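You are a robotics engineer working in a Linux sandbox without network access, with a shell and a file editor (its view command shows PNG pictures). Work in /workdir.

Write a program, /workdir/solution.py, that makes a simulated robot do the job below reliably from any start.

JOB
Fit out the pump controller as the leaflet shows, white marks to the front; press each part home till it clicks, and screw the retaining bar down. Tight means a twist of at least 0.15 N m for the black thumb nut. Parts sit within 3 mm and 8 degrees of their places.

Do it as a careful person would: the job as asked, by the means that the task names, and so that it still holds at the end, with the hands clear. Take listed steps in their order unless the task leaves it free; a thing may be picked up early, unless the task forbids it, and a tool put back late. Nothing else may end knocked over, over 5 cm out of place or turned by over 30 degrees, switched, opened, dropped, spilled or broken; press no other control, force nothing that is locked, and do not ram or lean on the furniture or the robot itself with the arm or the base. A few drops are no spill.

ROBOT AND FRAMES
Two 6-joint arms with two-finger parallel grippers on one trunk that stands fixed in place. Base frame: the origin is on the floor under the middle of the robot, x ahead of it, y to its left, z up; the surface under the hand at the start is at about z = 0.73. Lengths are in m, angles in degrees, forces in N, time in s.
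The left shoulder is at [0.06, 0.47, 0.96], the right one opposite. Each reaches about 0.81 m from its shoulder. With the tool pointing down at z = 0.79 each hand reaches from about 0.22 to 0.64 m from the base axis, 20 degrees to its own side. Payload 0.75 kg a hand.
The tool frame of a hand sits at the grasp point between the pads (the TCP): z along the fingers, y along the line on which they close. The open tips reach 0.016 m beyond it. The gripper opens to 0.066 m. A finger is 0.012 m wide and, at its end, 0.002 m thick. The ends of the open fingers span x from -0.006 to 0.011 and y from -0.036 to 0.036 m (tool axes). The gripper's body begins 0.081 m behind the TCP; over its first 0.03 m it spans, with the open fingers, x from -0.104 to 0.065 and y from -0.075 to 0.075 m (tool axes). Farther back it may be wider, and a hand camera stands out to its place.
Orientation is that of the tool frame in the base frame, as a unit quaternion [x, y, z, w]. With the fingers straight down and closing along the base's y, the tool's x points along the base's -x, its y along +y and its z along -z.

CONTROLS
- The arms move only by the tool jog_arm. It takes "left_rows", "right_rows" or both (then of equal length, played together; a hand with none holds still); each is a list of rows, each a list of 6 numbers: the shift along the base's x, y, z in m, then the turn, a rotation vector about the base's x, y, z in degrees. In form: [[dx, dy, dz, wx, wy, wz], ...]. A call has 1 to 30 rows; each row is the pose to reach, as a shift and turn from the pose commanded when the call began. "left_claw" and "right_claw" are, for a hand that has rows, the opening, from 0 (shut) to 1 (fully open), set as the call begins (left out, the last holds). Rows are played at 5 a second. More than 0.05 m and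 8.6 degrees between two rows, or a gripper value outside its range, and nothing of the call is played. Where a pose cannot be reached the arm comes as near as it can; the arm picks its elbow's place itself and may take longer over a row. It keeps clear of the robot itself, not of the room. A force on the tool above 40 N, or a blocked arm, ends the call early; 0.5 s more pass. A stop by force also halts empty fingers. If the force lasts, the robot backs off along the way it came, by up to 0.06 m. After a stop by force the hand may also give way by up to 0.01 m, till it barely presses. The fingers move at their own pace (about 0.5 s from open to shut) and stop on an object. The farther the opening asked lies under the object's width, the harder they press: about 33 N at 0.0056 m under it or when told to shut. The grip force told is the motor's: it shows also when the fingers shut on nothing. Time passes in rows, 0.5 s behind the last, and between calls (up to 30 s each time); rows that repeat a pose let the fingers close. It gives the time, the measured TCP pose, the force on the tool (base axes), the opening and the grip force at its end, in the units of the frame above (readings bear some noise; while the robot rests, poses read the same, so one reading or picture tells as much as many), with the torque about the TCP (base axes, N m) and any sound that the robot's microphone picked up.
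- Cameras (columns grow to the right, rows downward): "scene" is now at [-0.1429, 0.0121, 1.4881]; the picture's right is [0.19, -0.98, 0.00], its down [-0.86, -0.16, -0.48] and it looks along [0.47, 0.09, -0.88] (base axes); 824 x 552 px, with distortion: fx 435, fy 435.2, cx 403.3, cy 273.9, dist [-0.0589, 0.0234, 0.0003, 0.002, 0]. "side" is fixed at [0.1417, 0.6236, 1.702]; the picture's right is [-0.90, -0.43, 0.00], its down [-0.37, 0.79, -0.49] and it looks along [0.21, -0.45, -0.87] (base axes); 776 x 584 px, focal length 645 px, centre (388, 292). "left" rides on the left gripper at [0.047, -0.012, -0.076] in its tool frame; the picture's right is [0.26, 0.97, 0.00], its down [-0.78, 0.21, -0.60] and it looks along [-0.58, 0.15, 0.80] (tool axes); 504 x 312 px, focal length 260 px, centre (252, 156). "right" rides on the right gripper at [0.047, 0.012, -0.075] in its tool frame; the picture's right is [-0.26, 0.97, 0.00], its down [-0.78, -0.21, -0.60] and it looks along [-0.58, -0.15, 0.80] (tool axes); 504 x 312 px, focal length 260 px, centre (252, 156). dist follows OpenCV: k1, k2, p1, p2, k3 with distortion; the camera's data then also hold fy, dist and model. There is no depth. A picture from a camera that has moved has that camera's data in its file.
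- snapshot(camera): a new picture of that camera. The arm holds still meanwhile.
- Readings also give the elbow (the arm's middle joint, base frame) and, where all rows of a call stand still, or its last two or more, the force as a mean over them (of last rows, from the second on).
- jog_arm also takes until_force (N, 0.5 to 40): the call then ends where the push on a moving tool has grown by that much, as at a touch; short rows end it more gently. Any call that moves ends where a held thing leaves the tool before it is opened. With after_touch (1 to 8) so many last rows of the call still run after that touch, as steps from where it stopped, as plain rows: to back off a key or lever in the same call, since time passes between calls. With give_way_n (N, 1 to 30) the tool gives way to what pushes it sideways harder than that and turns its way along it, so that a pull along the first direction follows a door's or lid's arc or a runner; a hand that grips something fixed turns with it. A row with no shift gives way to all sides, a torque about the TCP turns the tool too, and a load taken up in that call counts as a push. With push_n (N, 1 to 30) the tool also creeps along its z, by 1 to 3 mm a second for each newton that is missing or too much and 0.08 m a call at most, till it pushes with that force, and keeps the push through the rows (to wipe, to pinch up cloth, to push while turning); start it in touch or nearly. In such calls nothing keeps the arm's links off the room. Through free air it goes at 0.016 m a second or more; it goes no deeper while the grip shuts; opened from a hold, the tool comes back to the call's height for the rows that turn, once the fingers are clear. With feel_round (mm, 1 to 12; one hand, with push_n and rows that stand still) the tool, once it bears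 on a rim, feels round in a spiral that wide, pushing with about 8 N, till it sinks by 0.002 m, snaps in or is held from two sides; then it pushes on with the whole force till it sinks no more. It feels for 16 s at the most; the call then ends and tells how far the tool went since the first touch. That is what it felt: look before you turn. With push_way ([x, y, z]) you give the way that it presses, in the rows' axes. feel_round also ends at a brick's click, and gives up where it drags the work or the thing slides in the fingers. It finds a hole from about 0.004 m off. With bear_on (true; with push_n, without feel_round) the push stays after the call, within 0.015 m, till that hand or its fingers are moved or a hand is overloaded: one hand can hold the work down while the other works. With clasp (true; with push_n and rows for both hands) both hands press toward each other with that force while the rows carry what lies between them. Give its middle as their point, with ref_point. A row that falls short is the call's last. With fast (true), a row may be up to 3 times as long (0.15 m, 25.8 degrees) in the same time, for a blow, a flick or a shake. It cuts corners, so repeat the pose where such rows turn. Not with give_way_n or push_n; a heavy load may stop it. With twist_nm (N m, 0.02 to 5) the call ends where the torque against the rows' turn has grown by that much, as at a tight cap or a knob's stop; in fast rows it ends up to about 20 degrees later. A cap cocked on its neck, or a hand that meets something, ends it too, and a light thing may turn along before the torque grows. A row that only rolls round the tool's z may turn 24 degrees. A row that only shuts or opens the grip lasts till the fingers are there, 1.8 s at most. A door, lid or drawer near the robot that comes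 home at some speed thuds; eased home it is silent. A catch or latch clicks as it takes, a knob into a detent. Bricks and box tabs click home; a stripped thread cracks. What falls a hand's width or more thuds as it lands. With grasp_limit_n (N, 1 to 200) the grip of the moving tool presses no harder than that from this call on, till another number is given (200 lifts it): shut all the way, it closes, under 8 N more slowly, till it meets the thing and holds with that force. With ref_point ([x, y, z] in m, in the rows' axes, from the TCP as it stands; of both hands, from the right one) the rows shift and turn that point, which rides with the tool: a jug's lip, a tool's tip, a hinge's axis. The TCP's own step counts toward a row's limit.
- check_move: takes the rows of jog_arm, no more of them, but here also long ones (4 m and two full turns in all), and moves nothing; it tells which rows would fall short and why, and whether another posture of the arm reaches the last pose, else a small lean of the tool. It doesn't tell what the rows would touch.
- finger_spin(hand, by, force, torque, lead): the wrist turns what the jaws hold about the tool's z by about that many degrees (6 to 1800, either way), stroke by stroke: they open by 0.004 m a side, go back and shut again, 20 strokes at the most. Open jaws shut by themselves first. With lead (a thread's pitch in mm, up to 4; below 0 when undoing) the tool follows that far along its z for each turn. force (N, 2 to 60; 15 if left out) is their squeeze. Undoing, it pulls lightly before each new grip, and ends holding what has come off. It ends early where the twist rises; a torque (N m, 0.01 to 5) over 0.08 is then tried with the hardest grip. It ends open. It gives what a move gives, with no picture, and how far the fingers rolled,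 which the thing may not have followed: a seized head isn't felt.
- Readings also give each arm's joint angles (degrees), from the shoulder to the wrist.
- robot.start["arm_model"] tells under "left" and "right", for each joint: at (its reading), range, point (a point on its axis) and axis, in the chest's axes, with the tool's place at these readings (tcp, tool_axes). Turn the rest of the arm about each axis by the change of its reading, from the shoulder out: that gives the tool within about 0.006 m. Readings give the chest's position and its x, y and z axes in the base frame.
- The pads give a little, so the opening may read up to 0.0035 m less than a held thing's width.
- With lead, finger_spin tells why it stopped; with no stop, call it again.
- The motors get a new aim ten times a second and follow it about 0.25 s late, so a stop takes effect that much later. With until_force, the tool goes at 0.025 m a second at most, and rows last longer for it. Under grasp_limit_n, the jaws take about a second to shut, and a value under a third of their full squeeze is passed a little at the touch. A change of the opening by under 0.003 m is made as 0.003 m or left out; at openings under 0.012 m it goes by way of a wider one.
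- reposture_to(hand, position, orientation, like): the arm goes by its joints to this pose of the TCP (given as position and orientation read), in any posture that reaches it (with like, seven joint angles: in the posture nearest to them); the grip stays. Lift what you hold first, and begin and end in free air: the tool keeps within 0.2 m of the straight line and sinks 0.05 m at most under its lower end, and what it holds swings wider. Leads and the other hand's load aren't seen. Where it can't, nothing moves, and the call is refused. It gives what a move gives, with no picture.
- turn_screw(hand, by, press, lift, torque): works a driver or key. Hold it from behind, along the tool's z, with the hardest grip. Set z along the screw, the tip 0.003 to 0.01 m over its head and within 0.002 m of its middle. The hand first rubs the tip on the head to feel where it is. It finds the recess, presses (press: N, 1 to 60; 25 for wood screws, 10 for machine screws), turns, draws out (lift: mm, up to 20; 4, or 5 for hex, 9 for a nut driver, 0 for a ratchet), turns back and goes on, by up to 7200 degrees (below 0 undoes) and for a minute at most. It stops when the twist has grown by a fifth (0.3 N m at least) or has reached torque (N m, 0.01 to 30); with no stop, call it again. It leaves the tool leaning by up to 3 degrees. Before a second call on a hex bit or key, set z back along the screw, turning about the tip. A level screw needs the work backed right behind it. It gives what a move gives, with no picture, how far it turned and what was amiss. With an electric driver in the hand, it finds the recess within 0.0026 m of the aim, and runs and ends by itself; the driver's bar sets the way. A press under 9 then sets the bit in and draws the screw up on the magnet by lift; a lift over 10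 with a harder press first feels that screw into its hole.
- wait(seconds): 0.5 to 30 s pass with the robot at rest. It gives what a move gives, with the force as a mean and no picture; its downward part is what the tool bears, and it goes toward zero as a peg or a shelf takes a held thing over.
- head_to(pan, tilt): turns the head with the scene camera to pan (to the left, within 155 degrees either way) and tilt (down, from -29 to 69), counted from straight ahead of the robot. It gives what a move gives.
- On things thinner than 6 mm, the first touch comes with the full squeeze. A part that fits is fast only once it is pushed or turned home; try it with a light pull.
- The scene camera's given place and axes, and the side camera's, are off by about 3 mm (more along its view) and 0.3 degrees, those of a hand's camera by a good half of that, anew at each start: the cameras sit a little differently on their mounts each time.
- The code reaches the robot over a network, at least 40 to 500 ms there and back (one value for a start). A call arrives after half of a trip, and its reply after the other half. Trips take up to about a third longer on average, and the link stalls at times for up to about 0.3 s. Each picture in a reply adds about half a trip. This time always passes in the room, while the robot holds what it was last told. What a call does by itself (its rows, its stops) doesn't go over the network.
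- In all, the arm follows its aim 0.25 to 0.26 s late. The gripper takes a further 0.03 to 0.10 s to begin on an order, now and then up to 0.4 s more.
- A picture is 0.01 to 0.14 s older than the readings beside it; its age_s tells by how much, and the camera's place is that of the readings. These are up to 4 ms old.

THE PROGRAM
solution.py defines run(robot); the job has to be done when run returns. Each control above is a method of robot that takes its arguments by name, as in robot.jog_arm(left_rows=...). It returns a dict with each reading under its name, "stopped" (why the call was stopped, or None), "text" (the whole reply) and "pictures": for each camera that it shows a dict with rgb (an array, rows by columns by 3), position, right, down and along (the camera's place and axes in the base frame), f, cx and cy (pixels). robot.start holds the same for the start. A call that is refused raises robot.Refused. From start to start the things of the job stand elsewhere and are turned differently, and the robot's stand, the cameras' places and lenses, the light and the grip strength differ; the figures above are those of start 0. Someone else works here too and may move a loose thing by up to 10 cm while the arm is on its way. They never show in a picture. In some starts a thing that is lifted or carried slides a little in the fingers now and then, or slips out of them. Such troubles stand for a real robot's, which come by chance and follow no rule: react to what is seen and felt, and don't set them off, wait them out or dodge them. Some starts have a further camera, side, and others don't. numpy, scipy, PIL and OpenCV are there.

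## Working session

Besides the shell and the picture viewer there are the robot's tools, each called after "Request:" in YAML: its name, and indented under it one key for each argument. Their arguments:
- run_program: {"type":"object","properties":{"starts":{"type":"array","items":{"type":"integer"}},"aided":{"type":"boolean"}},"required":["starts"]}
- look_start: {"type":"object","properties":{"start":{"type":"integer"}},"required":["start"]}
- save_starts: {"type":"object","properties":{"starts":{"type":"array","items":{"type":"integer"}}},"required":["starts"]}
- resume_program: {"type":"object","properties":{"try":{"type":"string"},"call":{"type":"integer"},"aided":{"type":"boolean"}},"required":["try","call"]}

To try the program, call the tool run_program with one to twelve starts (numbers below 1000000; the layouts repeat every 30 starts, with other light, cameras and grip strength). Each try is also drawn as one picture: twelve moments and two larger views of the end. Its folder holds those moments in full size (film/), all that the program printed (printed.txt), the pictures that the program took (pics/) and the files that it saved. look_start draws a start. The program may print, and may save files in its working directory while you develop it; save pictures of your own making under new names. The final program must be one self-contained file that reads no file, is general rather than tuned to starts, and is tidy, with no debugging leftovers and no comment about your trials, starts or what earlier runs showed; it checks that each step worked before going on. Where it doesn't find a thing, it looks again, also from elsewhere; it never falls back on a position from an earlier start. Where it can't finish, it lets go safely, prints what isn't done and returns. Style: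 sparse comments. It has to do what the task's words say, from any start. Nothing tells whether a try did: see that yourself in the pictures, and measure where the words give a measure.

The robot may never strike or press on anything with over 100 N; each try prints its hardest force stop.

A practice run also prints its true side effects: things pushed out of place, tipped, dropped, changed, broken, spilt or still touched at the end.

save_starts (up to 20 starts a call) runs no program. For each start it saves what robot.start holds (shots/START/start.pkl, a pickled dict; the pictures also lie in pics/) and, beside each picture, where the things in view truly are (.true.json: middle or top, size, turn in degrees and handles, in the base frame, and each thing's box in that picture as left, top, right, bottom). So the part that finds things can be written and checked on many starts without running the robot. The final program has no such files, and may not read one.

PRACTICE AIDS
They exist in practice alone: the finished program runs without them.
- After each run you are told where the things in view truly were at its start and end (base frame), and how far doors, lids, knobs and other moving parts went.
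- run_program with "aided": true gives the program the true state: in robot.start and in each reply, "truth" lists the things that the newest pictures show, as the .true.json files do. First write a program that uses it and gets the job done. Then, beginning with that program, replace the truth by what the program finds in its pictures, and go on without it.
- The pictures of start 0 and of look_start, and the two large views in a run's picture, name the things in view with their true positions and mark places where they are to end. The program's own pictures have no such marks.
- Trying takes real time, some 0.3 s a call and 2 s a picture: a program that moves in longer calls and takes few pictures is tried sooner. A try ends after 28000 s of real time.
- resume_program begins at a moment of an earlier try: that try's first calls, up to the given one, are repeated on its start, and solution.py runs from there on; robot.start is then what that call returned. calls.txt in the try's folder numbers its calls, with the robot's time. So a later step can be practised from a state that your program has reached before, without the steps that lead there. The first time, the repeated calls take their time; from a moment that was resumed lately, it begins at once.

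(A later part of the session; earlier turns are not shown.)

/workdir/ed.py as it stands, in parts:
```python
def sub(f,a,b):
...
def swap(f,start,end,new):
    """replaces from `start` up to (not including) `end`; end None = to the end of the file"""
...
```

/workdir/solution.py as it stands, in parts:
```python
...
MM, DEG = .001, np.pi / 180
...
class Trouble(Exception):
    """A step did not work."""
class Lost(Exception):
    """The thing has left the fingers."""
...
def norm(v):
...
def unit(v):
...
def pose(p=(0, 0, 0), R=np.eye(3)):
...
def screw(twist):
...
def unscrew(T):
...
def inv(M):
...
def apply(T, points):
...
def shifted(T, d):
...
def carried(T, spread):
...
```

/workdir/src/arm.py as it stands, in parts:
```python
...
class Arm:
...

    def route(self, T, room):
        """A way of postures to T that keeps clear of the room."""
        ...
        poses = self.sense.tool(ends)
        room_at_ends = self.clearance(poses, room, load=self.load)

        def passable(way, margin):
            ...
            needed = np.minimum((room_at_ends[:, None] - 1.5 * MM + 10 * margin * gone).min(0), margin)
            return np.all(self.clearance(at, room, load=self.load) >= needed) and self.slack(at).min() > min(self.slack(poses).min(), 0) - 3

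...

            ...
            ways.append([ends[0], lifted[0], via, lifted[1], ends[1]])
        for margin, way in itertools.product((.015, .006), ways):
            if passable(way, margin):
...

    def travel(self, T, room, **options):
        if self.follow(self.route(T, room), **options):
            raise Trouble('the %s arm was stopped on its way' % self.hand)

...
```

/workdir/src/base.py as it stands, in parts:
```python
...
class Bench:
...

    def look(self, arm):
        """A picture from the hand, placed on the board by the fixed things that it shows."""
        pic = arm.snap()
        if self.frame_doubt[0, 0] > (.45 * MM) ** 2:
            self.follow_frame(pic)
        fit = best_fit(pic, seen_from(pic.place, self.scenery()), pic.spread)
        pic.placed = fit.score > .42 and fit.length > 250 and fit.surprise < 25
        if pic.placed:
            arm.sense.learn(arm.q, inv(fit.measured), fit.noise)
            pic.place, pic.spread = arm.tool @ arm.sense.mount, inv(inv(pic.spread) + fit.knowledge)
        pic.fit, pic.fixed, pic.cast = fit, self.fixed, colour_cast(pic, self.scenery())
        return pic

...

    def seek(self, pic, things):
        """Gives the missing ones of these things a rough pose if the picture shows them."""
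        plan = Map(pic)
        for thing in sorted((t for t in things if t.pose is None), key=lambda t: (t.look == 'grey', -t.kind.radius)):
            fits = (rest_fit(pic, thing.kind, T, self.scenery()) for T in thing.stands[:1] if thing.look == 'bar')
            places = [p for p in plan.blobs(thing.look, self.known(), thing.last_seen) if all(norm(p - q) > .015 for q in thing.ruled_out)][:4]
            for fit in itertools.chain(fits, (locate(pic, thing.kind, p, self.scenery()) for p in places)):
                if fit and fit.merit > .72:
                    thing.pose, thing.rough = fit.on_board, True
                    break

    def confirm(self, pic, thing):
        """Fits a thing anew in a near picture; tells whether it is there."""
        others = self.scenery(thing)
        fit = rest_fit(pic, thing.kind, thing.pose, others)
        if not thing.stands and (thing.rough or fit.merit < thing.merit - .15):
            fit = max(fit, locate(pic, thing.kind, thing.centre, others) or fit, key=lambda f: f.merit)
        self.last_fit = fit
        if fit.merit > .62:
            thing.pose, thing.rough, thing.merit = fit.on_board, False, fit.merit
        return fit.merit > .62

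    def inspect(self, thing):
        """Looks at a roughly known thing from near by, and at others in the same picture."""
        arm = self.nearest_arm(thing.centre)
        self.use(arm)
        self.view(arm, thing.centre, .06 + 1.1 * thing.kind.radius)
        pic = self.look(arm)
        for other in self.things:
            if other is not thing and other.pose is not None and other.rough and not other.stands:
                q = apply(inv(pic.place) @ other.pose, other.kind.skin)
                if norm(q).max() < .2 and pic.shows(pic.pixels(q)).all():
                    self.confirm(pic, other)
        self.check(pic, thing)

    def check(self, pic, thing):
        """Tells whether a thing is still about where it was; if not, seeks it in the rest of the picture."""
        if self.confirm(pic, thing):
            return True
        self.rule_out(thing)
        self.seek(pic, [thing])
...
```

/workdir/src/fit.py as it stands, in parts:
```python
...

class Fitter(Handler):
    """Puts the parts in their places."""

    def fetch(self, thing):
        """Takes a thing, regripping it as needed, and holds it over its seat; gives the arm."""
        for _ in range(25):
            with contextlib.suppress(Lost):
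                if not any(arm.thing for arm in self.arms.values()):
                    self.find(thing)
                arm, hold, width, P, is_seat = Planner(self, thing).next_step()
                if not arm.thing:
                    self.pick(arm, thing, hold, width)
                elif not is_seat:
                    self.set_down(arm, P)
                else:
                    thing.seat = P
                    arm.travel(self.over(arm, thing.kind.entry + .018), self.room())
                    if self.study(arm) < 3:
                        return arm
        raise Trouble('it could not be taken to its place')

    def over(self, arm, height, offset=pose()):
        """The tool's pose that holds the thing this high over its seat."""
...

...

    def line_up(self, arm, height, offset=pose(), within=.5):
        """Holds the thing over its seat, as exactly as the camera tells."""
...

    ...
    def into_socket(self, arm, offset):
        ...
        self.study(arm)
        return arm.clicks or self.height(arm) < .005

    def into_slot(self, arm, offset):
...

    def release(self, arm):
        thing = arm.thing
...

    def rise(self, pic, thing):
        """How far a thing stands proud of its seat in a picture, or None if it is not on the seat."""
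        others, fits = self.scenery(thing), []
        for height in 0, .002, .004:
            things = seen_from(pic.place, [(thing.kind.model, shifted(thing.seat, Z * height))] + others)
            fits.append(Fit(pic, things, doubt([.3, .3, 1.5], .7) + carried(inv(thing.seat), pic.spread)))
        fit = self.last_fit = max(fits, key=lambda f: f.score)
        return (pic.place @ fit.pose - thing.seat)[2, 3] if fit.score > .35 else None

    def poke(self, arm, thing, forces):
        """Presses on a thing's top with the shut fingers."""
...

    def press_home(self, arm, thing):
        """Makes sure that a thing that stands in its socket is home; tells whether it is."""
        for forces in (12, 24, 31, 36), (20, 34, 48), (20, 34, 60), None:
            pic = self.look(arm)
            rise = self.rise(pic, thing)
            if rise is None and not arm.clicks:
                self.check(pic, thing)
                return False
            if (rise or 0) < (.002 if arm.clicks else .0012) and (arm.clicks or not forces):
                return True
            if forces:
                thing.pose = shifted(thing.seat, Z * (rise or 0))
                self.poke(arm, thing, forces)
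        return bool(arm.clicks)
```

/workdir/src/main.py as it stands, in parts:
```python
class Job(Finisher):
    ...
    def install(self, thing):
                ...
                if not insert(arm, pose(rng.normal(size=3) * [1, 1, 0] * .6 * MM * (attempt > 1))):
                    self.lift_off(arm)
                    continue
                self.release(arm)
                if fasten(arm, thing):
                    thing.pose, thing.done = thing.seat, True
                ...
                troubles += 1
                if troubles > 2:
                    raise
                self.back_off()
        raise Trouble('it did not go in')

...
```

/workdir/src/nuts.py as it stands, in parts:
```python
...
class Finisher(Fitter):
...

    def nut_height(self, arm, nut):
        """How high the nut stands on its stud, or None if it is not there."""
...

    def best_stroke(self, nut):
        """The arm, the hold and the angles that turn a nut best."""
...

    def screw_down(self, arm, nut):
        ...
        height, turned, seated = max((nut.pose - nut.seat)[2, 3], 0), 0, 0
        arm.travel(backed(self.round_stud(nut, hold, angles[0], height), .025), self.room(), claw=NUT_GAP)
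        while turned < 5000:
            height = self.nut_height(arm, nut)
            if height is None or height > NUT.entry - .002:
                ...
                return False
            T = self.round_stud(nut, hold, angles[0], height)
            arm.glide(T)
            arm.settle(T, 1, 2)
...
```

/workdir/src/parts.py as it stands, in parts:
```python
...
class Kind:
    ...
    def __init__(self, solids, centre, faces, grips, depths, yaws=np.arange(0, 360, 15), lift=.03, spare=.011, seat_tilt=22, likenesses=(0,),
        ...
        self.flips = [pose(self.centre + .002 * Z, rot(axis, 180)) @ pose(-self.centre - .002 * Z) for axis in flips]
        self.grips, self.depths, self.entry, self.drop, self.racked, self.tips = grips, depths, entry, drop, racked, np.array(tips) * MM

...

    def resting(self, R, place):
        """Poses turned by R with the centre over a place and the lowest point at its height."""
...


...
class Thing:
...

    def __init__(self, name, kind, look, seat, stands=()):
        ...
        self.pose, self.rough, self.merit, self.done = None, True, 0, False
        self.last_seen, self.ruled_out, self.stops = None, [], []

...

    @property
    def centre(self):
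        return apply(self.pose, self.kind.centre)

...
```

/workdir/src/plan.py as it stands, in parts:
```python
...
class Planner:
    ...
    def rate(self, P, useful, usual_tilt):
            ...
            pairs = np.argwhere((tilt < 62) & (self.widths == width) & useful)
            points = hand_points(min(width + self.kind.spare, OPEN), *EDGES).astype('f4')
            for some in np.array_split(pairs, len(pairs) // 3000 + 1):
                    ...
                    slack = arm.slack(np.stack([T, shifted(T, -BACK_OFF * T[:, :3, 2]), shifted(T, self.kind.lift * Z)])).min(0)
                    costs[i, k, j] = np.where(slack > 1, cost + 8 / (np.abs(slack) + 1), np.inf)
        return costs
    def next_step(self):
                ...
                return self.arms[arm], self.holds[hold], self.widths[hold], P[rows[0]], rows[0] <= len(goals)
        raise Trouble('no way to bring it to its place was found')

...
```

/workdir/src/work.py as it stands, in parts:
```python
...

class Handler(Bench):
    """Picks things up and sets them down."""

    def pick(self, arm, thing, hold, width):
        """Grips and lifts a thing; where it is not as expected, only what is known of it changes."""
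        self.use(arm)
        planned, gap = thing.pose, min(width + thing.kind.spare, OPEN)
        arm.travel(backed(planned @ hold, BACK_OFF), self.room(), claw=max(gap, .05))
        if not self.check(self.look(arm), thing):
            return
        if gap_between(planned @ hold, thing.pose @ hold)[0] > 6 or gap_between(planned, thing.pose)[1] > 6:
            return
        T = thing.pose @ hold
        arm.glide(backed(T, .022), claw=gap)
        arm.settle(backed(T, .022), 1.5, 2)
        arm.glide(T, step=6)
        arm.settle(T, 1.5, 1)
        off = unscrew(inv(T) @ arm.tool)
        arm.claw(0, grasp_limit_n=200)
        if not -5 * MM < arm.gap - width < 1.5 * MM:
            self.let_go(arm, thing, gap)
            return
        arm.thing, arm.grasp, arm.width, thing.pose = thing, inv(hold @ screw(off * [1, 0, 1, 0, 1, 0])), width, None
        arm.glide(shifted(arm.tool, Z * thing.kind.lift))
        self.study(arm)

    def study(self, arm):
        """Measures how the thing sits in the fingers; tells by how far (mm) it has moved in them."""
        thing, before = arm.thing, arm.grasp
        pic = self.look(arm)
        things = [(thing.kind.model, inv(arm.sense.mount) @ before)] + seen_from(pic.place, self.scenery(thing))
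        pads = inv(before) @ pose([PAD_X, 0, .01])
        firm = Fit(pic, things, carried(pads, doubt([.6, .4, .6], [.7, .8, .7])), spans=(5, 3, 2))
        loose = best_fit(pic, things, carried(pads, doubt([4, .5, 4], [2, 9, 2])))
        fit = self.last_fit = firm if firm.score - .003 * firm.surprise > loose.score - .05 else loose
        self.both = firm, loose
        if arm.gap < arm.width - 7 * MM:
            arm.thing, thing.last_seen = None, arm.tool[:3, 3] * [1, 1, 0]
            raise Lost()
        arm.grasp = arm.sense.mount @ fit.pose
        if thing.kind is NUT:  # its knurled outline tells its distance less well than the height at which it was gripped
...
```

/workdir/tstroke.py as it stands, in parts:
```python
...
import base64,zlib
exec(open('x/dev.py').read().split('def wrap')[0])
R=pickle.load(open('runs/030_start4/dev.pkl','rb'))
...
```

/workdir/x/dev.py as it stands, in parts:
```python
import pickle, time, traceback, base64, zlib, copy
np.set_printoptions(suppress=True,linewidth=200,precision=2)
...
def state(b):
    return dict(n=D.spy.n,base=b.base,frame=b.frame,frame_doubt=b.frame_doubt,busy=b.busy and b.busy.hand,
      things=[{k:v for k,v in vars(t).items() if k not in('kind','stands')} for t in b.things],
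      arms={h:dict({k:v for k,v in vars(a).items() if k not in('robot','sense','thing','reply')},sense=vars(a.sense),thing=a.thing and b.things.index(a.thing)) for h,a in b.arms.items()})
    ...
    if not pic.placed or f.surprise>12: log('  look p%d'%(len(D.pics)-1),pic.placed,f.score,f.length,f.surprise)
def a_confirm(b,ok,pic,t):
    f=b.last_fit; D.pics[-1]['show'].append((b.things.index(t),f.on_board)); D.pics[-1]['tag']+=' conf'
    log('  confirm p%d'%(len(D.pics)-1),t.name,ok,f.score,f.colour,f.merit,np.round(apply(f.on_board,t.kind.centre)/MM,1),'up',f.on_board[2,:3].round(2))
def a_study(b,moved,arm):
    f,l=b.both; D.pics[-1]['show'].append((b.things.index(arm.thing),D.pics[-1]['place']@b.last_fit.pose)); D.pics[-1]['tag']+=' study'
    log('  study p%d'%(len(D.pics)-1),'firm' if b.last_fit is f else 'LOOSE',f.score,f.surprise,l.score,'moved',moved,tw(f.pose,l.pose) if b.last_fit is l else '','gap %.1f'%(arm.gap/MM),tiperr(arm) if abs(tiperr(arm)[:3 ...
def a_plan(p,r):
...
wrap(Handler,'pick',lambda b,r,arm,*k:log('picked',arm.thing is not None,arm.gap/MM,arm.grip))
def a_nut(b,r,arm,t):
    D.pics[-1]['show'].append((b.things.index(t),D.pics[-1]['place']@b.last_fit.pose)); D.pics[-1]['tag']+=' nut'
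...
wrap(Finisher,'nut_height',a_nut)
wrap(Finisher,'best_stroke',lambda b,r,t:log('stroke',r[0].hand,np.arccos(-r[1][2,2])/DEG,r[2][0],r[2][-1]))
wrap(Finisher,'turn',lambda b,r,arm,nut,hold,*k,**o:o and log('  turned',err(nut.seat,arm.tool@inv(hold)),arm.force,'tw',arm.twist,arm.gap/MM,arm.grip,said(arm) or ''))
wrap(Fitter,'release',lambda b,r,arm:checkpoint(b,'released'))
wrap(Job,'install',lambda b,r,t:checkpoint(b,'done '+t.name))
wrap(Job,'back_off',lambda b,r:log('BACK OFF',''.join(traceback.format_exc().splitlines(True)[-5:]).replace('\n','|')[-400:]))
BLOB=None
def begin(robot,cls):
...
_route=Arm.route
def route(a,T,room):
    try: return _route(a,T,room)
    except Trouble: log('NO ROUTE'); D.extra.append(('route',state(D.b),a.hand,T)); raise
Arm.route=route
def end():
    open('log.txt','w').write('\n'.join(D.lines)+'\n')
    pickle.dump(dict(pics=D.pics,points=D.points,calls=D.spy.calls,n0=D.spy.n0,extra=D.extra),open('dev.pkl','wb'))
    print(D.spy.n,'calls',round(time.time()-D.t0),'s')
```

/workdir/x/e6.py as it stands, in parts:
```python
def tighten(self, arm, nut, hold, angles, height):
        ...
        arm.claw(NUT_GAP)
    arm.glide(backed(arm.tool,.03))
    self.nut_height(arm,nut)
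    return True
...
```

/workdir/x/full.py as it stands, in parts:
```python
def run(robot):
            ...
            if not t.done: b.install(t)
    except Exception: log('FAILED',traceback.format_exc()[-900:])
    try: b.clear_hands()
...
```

```bash
cd /workdir && python - <<'E'
from ed import *
swap('src/base.py','    def look(self, arm):','        if pic.placed:','''    def look(self, arm):
        """A picture from the hand, placed on the board by the fixed things that it shows."""
        pic = arm.snap()
        for _ in range(2):
            if self.frame_doubt[0, 0] > (.45 * MM) ** 2:
                self.follow_frame(pic)
            fit = best_fit(pic, seen_from(pic.place, self.scenery()), pic.spread)
            if fit.score > .36 or fit.length < 600 or self.frame_doubt[0, 0] > (6 * MM) ** 2:
                break
            self.doubt_frame(6)
        pic.placed = fit.score > .42 and fit.length > 250 and fit.surprise < 25
''')
s=open('src/base.py').read()
s=s[:s.index('    def seek(')]+'''    def seek(self, pic, things):
        """Gives the missing ones of these things a rough pose if the picture shows them."""
        plan = Map(pic)
        for thing in sorted((t for t in things if t.pose is None), key=lambda t: (t.look == 'grey', -t.kind.radius)):
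            def is_new(point):
                return all(norm((point - q)[:2]) > .015 for q in thing.ruled_out + [t.centre for t in self.things if t.pose is not None])

            fits = [rest_fit(pic, thing.kind, T, self.scenery()) for T in thing.stands if is_new(apply(T, thing.kind.centre))]
            fits = [fit for fit in fits if fit.merit > .6]
            for point in [p for p in plan.blobs(thing.look, self.known(), thing.last_seen) if is_new(p)][:4]:
                if max([fit.merit for fit in fits], default=0) < .85:
                    fits += [fit for fit in [locate(pic, thing.kind, point, self.scenery())] if fit and fit.merit > .68]
            if fits:
                thing.pose, thing.rough = max(fits, key=lambda f: f.merit).on_board, True

    def confirm(self, pic, thing, least=.62):
        """Fits a thing anew in a near picture; tells whether it is there. A flat view that shows a change leaves it rough."""
        kind, T, others = thing.kind, thing.pose, self.scenery(thing)
        flat = unit(thing.centre - pic.place[:3, 3])[2] > -.65 and not thing.rough
        on_stand = any(gap_between(T, S)[0] < 4 for S in thing.stands)
        stay = part_fit(pic, kind, T, others, at_centre(kind, T, [1.5, 1.5, .4], [.7, .7, 3]) + carried(inv(T), pic.spread))
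        trust = .15 * (1 + thing.doubts) if flat else .04 * (not thing.rough or on_stand)

        def best(*fits):
            return max(filter(None, fits), key=lambda f: f.merit + trust * (f is stay))

        fit = best(stay, rest_fit(pic, kind, T, others))
        if not on_stand and (thing.rough or fit.merit < thing.merit - .15):
            fit = best(fit, locate(pic, kind, thing.centre, others))
        if not flat:
            fit = best(fit, *flipped_fits(pic, kind, fit.on_board, others))
        self.last_fit = fit
        stays = fit is stay and trust and min(fit.score - .28, fit.merit - .5) > -.1 * thing.doubts * flat
        if flat and not stays:
            thing.pose, thing.rough, thing.doubts = fit.on_board if fit.merit > least else T, True, thing.doubts + 1
        elif stays or (fit.merit > least and fit.score > .3):
            thing.pose, thing.rough, thing.merit = fit.on_board, False, fit.merit
        else:
            return False
        return True

    def inspect(self, thing, least):
        """Looks at a roughly known thing from near by, and at others in the same picture."""
        arm = self.nearest_arm(thing.centre)
        self.use(arm)
        self.view(arm, thing.centre, .06 + 1.1 * thing.kind.radius)
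        pic = self.look(arm)
        for other in self.things:
            if other is not thing and other.pose is not None and other.rough and not other.stands:
                q = apply(inv(pic.place) @ other.pose, other.kind.skin)
                if norm(q).max() < .2 and pic.shows(pic.pixels(q)).all():
                    self.confirm(pic, other, .85)
        self.check(pic, thing, least)

    def check(self, pic, thing, least=.62):
        """Tells whether a thing is surely about where it was; if it is gone, seeks it in the rest of the picture."""
        if self.confirm(pic, thing, least):
            return not thing.rough
        self.rule_out(thing)
        self.seek(pic, [thing])
        return False

    def rule_out(self, thing):
        if thing.rough:
            thing.ruled_out.append(thing.centre)
        if not thing.rough or thing.doubts:
            thing.last_seen = thing.centre * [1, 1, 0]
        thing.pose = None

    def pursue(self, thing, pic, least):
        """Inspects the places where a thing may be, by what is known or by a picture; tells whether it was found."""
        for _ in range(5):
            if thing.pose is None and pic:
                self.seek(pic, [thing])
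            if thing.pose is None or not thing.rough:
                break
            try:
                self.inspect(thing, least)
            except Trouble:
                self.rule_out(thing)
        return thing.pose is not None and not thing.rough

    def look_over(self, point):
        """A picture of the board round a point from a hand, or of all of it from the head."""
        if point is None:
            return self.overview()
        arm = self.nearest_arm(point)
        self.use(arm)
        with contextlib.suppress(Trouble):
            self.view(arm, point, .18)
            arm.claw(OPEN)
            return self.look(arm)

    def find(self, thing):
        """Makes sure where a thing is, looking from the head and from the hands as needed."""
        lookouts = [np.array([x, y, 0]) for y in np.arange(-.42, .43, .12) for x in (-.15, -.04, .08)]
        if thing.last_seen is not None:
            lookouts.sort(key=lambda point: norm(point - thing.last_seen))
        for least, points in (.75, [None]), (.62, [None] + lookouts):
            thing.ruled_out = []
            if self.pursue(thing, None, least) or any(self.pursue(thing, self.look_over(point), least) for point in points):
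                thing.ruled_out = []
                return
        raise Trouble('the %s was not found' % thing.name)
'''
open('src/base.py','w').write(s)
swap('src/parts.py',"        self.last_seen, self.ruled_out, self.stops = None, [], []","    @property\n    def centre","""        self.last_seen, self.ruled_out, self.stops, self.shunned, self.doubts = None, [], [], [], 0

""")
open('src/work.py','w').write('''

class Handler(Bench):
    """Picks things up and sets them down."""

    def way_out(self, arm, T, thing, gap):
        """The direction in which the hand gets clear of a thing: back along the fingers, or more upright where that is not free."""
        ways = unit(np.outer([0, .5, 1.5, 50], Z) - T[:3, 2])
        poses, room = shifted(T, ways[:, None] * np.linspace(.2, 1, 5)[:, None] * BACK_OFF), self.room(thing)
        free = np.minimum(arm.clearance(poses, room, gap).min(1), arm.clearance(poses[:, -1], room, max(gap, .05)))
        return ways[np.argmax(np.minimum(free, .004) - .002 * (arm.slack(poses[:, -1]) < 0))]

    def pick(self, arm, thing, hold, width):
        """Grips and lifts a thing; where it is not as expected, only what is known of it changes."""
        self.use(arm)
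        planned, gap = thing.pose, min(width + thing.kind.spare, OPEN)
        way = self.way_out(arm, planned @ hold, thing, gap)
        arm.travel(shifted(planned @ hold, way * BACK_OFF), self.room(), max(gap, .05))
        if not self.check(self.look(arm), thing):
            return
        if gap_between(planned @ hold, thing.pose @ hold)[0] > 6 or gap_between(planned, thing.pose)[1] > 6:
            return
        T = thing.pose @ hold
        arm.glide(shifted(T, way * .022), claw=gap)
        arm.settle(shifted(T, way * .022), 1.5, 2)
        stopped = arm.glide(T, step=6)
        if not stopped:
            arm.settle(T, 1.5, 1)
            off = unscrew(inv(T) @ arm.tool)
            arm.claw(0, grasp_limit_n=200)
        if stopped or not -5 * MM < arm.gap - width < 1.5 * MM:
            self.let_go(arm, thing, gap)
            thing.rough = True
            return
        arm.thing, arm.grasp, arm.width = thing, inv(hold @ screw(off * [1, 0, 1, 0, 1, 0])), width
        thing.pose, thing.doubts = None, 0
        arm.glide(shifted(arm.tool, Z * thing.kind.lift))
        self.study(arm, thing.kind.flips)

    def study(self, arm, flips=()):
        """Measures how the thing sits in the fingers; tells by how far (mm) it has moved in them."""
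        thing, before = arm.thing, arm.grasp
        pic = self.look(arm)
        if arm.gap < arm.width - 7 * MM:
            arm.thing, thing.last_seen = None, arm.tool[:3, 3] * [1, 1, 0]
            raise Lost()

        def fit_near(grasp, shift, turn, *options):
            spread = carried(inv(grasp) @ pose([PAD_X, 0, .01]), doubt(shift, turn))
            return part_fit(pic, thing.kind, pic.place @ inv(arm.sense.mount) @ grasp, self.scenery(thing), spread, *options)

        firm, loose = fit_near(before, [.6, .4, .6], [.7, .8, .7], (5, 3, 2)), fit_near(before, [4, .5, 4], [2, 9, 2])
        fit = firm if firm.score - .003 * firm.surprise > loose.score - .05 else loose
        for flipped in [fit_near(arm.sense.mount @ fit.pose @ flip, [2.5, .5, 2.5], [2, 3, 2]) for flip in flips]:
            if flipped.merit > max(fit.merit, loose.merit) + .06:
                fit = flipped
        self.last_fit, self.both = fit, (firm, loose)
        arm.grasp = arm.sense.mount @ fit.pose
        if thing.kind is NUT:  # its knurled outline tells its distance less well than the height at which it was gripped
            sight = unit((arm.grasp - arm.sense.mount)[:3, 3])
            arm.grasp = shifted(arm.grasp, sight * np.clip((before - arm.grasp)[2, 3] / sight[2], -.004, .004))
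        return norm(apply(arm.grasp, thing.kind.model.corners) - apply(before, thing.kind.model.corners)).max() / MM

    def release(self, arm, thing, gap, distance):
        arm.claw(gap)
        if arm.thing:
            arm.thing, thing.pose = None, arm.tool @ arm.grasp
        arm.glide(shifted(arm.tool, self.way_out(arm, arm.tool, thing, gap) * distance))

    def let_go(self, arm, thing, gap):
        """Opens the fingers, backs off and looks where the thing is now."""
        self.release(arm, thing, gap, BACK_OFF)
        self.check(self.look(arm), thing)

    def set_down(self, arm, P):
        thing = arm.thing
        arm.travel(shifted(P, Z * thing.kind.lift) @ inv(arm.grasp), self.room())
        if self.study(arm) > 3:
            return
        T = P @ inv(arm.grasp)
        arm.glide(shifted(T, Z * .005))
        arm.settle(shifted(T, Z * .005), 1.2, 2)
        if arm.glide(shifted(T, -Z * .0015), step=2.5) or (arm.tool - T)[2, 3] > .004:
            arm.glide(shifted(T, Z * thing.kind.lift))
            thing.stops = []
            thing.shunned.append((arm, T))
            return
        self.let_go(arm, thing, thing.kind.opening(arm.width))
'''.replace("min(width + thing.kind.spare, OPEN)","thing.kind.opening(width)"))
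sub('src/parts.py',"    def resting(self","""    def opening(self, width):
        return min(width + self.spare, OPEN)

    def resting(self""")
sub('src/plan.py',"hand_points(min(width + self.kind.spare, OPEN), *EDGES)","hand_points(self.kind.opening(width), *EDGES)")
sub('src/plan.py',"""                    costs[i, k, j] = np.where(slack > 1, cost + 8 / (np.abs(slack) + 1), np.inf)""",
"""                    failed = sum((norm((T - S)[:, :3, 3]) < .04) & (np.sum(T[:, :3, :3] * S[:3, :3], (1, 2)) > 2.8)
                                 for which, S in self.thing.shunned if which is arm)
                    costs[i, k, j] = np.where(slack > 1, cost + 8 / (np.abs(slack) + 1) + 2 * failed, np.inf)""")
sub('src/plan.py',"raise Trouble('no way to bring it to its place was found')","raise Trouble('no way was found to bring the %s to its place' % self.thing.name)")
# arm
sub('src/arm.py','''    def route(self, T, room):''','''    def route(self, T, room, gap):''')
sub('src/arm.py',"""        room_at_ends = self.clearance(poses, room, load=self.load)
""","""        room_at_ends = self.clearance(poses, room, gap, self.load)
""")
sub('src/arm.py',"self.clearance(at, room, load=self.load) >= needed)","self.clearance(at, room, gap, self.load) >= needed)")
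sub('src/arm.py',"""        for margin, way in itertools.product((.015, .006), ways):""","""        for margin, way in itertools.product((.015, .006), ways if room_at_ends[1] > 0 else []):""")
sub('src/arm.py',"""    def travel(self, T, room, **options):
        if self.follow(self.route(T, room), **options):""","""    def travel(self, T, room, gap=None):
        if self.follow(self.route(T, room, gap), claw=gap):""")
# fit
swap('src/fit.py','    def fetch(','    def over(','''    def fetch(self, thing):
        """Takes a thing, regripping it as needed, and holds it over its seat; gives the arm."""
        for _ in range(25):
            if not any(arm.thing for arm in self.arms.values()):
                self.find(thing)
            arm, hold, width, P, is_seat = Planner(self, thing).next_step()
            with contextlib.suppress(Lost), shunning(arm, thing, (P if arm.thing else thing.pose) @ hold):
                if not arm.thing:
                    self.pick(arm, thing, hold, width)
                elif not is_seat:
                    self.set_down(arm, P)
                else:
                    thing.seat = P
                    arm.travel(self.over(arm, thing.kind.entry + .018), self.room())
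                    if self.study(arm) < 3:
                        return arm
        raise Trouble('the %s could not be taken to its place' % thing.name)

''')
sub('src/fit.py','class Fitter(Handler):','''@contextlib.contextmanager
def shunning(arm, thing, T):
    """Notes a tool pose as one to avoid if the arm has trouble getting there."""
    try:
        yield
    except Trouble:
        thing.shunned.append((arm, T))
        raise


class Fitter(Handler):''')
sub('src/work.py',"""            thing.rough = True
            return
        arm.thing""","""            thing.rough = True
            thing.shunned.append((arm, T))
            return
        arm.thing""")
swap('src/fit.py','    def release(','    def rise(','')
swap('src/fit.py','    def rise(','    def poke(','''    def rise(self, pic, thing):
        """How far a thing stands proud of its seat in a picture, or None if it is not on the seat."""
        fits = [part_fit(pic, thing.kind, T, self.scenery(thing), doubt([.3, .3, 1.5], [1.2, 1.2, .7]) + carried(inv(T), pic.spread), (4, 2.5, 2))
                for T in shifted(thing.seat, np.outer(np.arange(0, thing.kind.highest, .002), Z))]
        fit = self.last_fit = max(fits, key=lambda f: f.score - .003 * f.surprise)
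        return max((fit.on_board - thing.seat)[2, 3], 0) if fit.score > .35 else None

''')
sub('src/parts.py',"        self.grips, self.depths,","        self.highest = .007 if racked else entry - .001\n        self.grips, self.depths,")
s=open('src/fit.py').read()
s=s[:s.index('    def press_home(')]+'''    def press_home(self, arm, thing):
        """Makes sure that a thing that stands in its socket is home; tells whether it is."""
        for forces in (12, 24, 31, 36), (20, 34, 48), (20, 34, 60), None:
            pic = self.look(arm)
            rise = self.rise(pic, thing)
            if rise is None:
                self.view(arm, apply(thing.seat, thing.kind.centre), .08 + 1.1 * thing.kind.radius)
                pic = self.look(arm)
                rise = self.rise(pic, thing)
            if arm.clicks and (rise or 0) < .006:
                return True
            if rise is None or not forces:
                break
            thing.pose = shifted(thing.seat, Z * rise)
            self.poke(arm, thing, forces)
        if rise is None:
            self.check(pic, thing)
        return rise is not None and rise < .0012
'''
s=s.replace('''        return arm.clicks or self.height(arm) < .005
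''','''        return arm.clicks or (self.height(arm) < entry - .0015 and self.aside(arm) < .0025)
''').replace('''    def line_up(''','''    def aside(self, arm):
        tips = arm.thing.kind.tips
        return norm((apply(arm.tool @ arm.grasp, tips) - apply(arm.thing.seat, tips))[:, :2]).max()

    def line_up(''')
open('src/fit.py','w').write(s)
# nuts, main
swap('src/nuts.py','    def nut_height(','    def best_stroke(','')
sub('src/nuts.py',"""        arm.travel(backed(self.round_stud(nut, hold, angles[0], height), .025), self.room(), claw=NUT_GAP)""",
"""        T = self.round_stud(nut, hold, angles[0], height)
        arm.travel(shifted(T, self.way_out(arm, T, nut, NUT_GAP) * .025), self.room(), NUT_GAP)""")
sub('src/nuts.py',"height = self.nut_height(arm, nut)","height = self.rise(self.look(arm), nut)")
sub('src/main.py',"""                    self.lift_off(arm)
                    continue
                self.release(arm)
""","""                    thing.shunned.append((arm, self.over(arm, 0)))
                    self.lift_off(arm)
                    continue
                self.release(arm, thing, thing.kind.opening(arm.width), .03)
                arm.settle(arm.tool, 0, 1)
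""")
sub('src/main.py',"if troubles > 2:","if troubles > 4:")
sub('src/main.py',"raise Trouble('it did not go in')","raise Trouble('the %s did not go in' % thing.name)")
s=open('x/dev.py').read()
a=s.index('def a_nut'); b=s.index("wrap(Finisher,'best_stroke'"); s=s[:a]+s[b:]
s=s.replace("wrap(Fitter,'release',lambda b,r,arm:checkpoint(b,'released'))","wrap(Handler,'release',lambda b,r,arm,t,g,d:d<.04 and checkpoint(b,'released'))")
s=s.replace("def a_confirm(b,ok,pic,t):","def a_confirm(b,ok,pic,t,*k):").replace("t.name,ok,f.score","t.name,'ROUGH' if ok and t.rough else ok,f.score").replace("def a_study(b,moved,arm):","def a_study(b,moved,arm,*k):")
s=s.replace("'firm' if b.last_fit is f else 'LOOSE'","'firm' if b.last_fit is f else 'LOOSE' if b.last_fit is l else 'FLIPPED'")
s=s.replace("def route(a,T,room):\n    try: return _route(a,T,room)","def route(a,T,room,gap):\n    try: return _route(a,T,room,gap)")
s=s.replace("''.join(traceback.format_exc().splitlines(True)[-5:]).replace('\\n','|')[-400:]","sys.exc_info()[1]").replace("import pickle,","import sys, pickle,")
s=s.replace("things=[{k:v for k,v in vars(t).items() if k not in('kind','stands')}","things=[{k:v for k,v in vars(t).items() if k not in('kind','stands','shunned')}")
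s=s.replace("def end():\n","def end():\n    with contextlib.suppress(Exception): checkpoint(D.b,'end')\n")
s=s.replace("BLOB=None","""_next=Planner.next_step
def next_step(p):
    try: return _next(p)
    except Trouble: D.extra.append(('plan',state(D.b),D.b.things.index(p.thing))); raise
Planner.next_step=next_step
BLOB=None""")
open('x/dev.py','w').write(s)
s=open('x/e6.py').read().replace("arm.glide(backed(arm.tool,.03))\n    self.nut_height(arm,nut)","self.release(arm,nut,NUT_GAP,.041)\n    self.rise(self.look(arm),nut)"); open('x/e6.py','w').write(s)
s=open('x/full.py').read().replace("except Exception: log('FAILED',traceback.format_exc()[-900:])","except Trouble as e: log('FAILED',e)\n    except Exception: log('CRASH',traceback.format_exc()[-700:].replace('\\n','|'))"); open('x/full.py','w').write(s)
E
grep -n "backed\|\.lose()\|nut_height" src/*.py x/e6.py; python build.py x/dev.py x/e6.py x/full.py && python -m pyflakes solution.py 2>/dev/null | head; cat tplan.py
```

```text
1966 lines
from devlib import *
import json
def fake(N):
    st=pickle.load(open(f'shots/{N}/start.pkl','rb'))
    tr={}
    for f in ('scene','side','left','right'):
        try: J=json.load(open(f'shots/{N}/pics/000_{f}.true.json'))
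        except FileNotFoundError: continue
        J=J['things'] if isinstance(J,dict) else J
        for t in J: tr[(t['name'],tuple(t['centre']))]=t
    tr=list(tr.values())
    F=[t for t in tr if t['name']=='controller frame'][0]['centre']; o=np.array([F[0],F[1],.74])
    b=Bench.__new__(Bench); b.base=pose(-o); b.things=kit(); b.arms={}; b.busy=None
    for h in HANDS:
        a=Arm.__new__(Arm); a.hand=h; a.sense=Sense(h,b.base,pose()); a.thing=None; a.gap=OPEN; b.arms[h]=a
    for th in b.things:
        w={'green':'green term','grey':'grey term','amber':'relay','steel':'supply','black':'nut','bar':'retaining','card':th.name.split()[0]+' plug-in'}[th.look]
        c=[t for t in tr if w in t['name']]
        if not c: print('missing',th.name); continue
        t=c[0]; tr.remove(t); c=np.array(t['centre'])-o
        if th.stands:
            th.pose=min(th.stands,key=lambda T:abs(T[1,3]-c[1])+.01*((T[0,0]>0)!=(t['yaw']<0)))
        else:
            R=UPRIGHT if t['tilt']<45 else ON_LEFT if th.look=='steel' else ON_FRONT
            th.pose=th.kind.resting(rot(Z,t['yaw']+90)@R,c*[1,1,0])
        th.rough=False
    return b,o
if __name__=='__main__':
  for N in map(int,sys.argv[1:]):
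    b,o=fake(N); print('==',N,o)
    for th in b.things:
        t=time.time()
        if th.pose is None: th.pose=th.seat; continue
        P=Planner(b,th)
        try: P.next_step(); ok=''
        except Trouble as e: ok='FAIL'
        count,total,path,grips,it=P.report; H=len(P.holds); prev=th.pose; d=[]
        for (seat,T),g in zip(path,grips):
            h=P.holds[g%H]; tl=lambda A:np.arccos(-(A@h)[2,2])/DEG
            d.append('%s w%.0f c%.1f %.0f>%.0f(%s)'%('LR'[g//H],P.widths[g%H]/MM,P.costs[g%H],tl(prev),tl(T),'seat' if seat else '%d,%d %s'%(T[0,3]/MM,T[1,3]/MM,'up' if T[2,2]>.9 else 'ly'))); prev=T
        print(th.name[:11].ljust(11),ok,count,'%.1f'%total,' '.join(d),'it',it,'%.1fs'%(time.time()-t))
        th.pose=th.seat
```

```bash
cd /workdir && ls && wc -l src/*.py x/*.py && cat src/ORDER
```

```text
ba.py
ba2.py
blob.py
build.py
calls.py
crop.py
crops.py
devlib.py
ed.py
explore_lib.py
lg.py
mont.py
old
ortho.py
pics
pv.py
refine.py
runs
shots
solution.py
src
start0
t.py
t1.py
t2.py
t3.py
t4.py
table.txt
tabulate.py
tplan.py
treg.py
tstroke.py
v
views.py
x
    320 src/arm.py
    237 src/base.py
    168 src/find.py
    159 src/fit.py
    143 src/kin.py
     78 src/main.py
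    100 src/nuts.py
    103 src/parts.py
     56 src/place.py
     85 src/plan.py
    286 src/solids.py
     89 src/work.py
      1 x/blob.py
     28 x/collect.py
    104 x/dev.py
     32 x/e1.py
     22 x/e2.py
     17 x/e3.py
     11 x/e4.py
     12 x/e5.py
     15 x/e6.py
     17 x/full.py
     15 x/servo.py
     11 x/spy.py
   2109 total
kin solids place arm parts find base plan work fit nuts main
```

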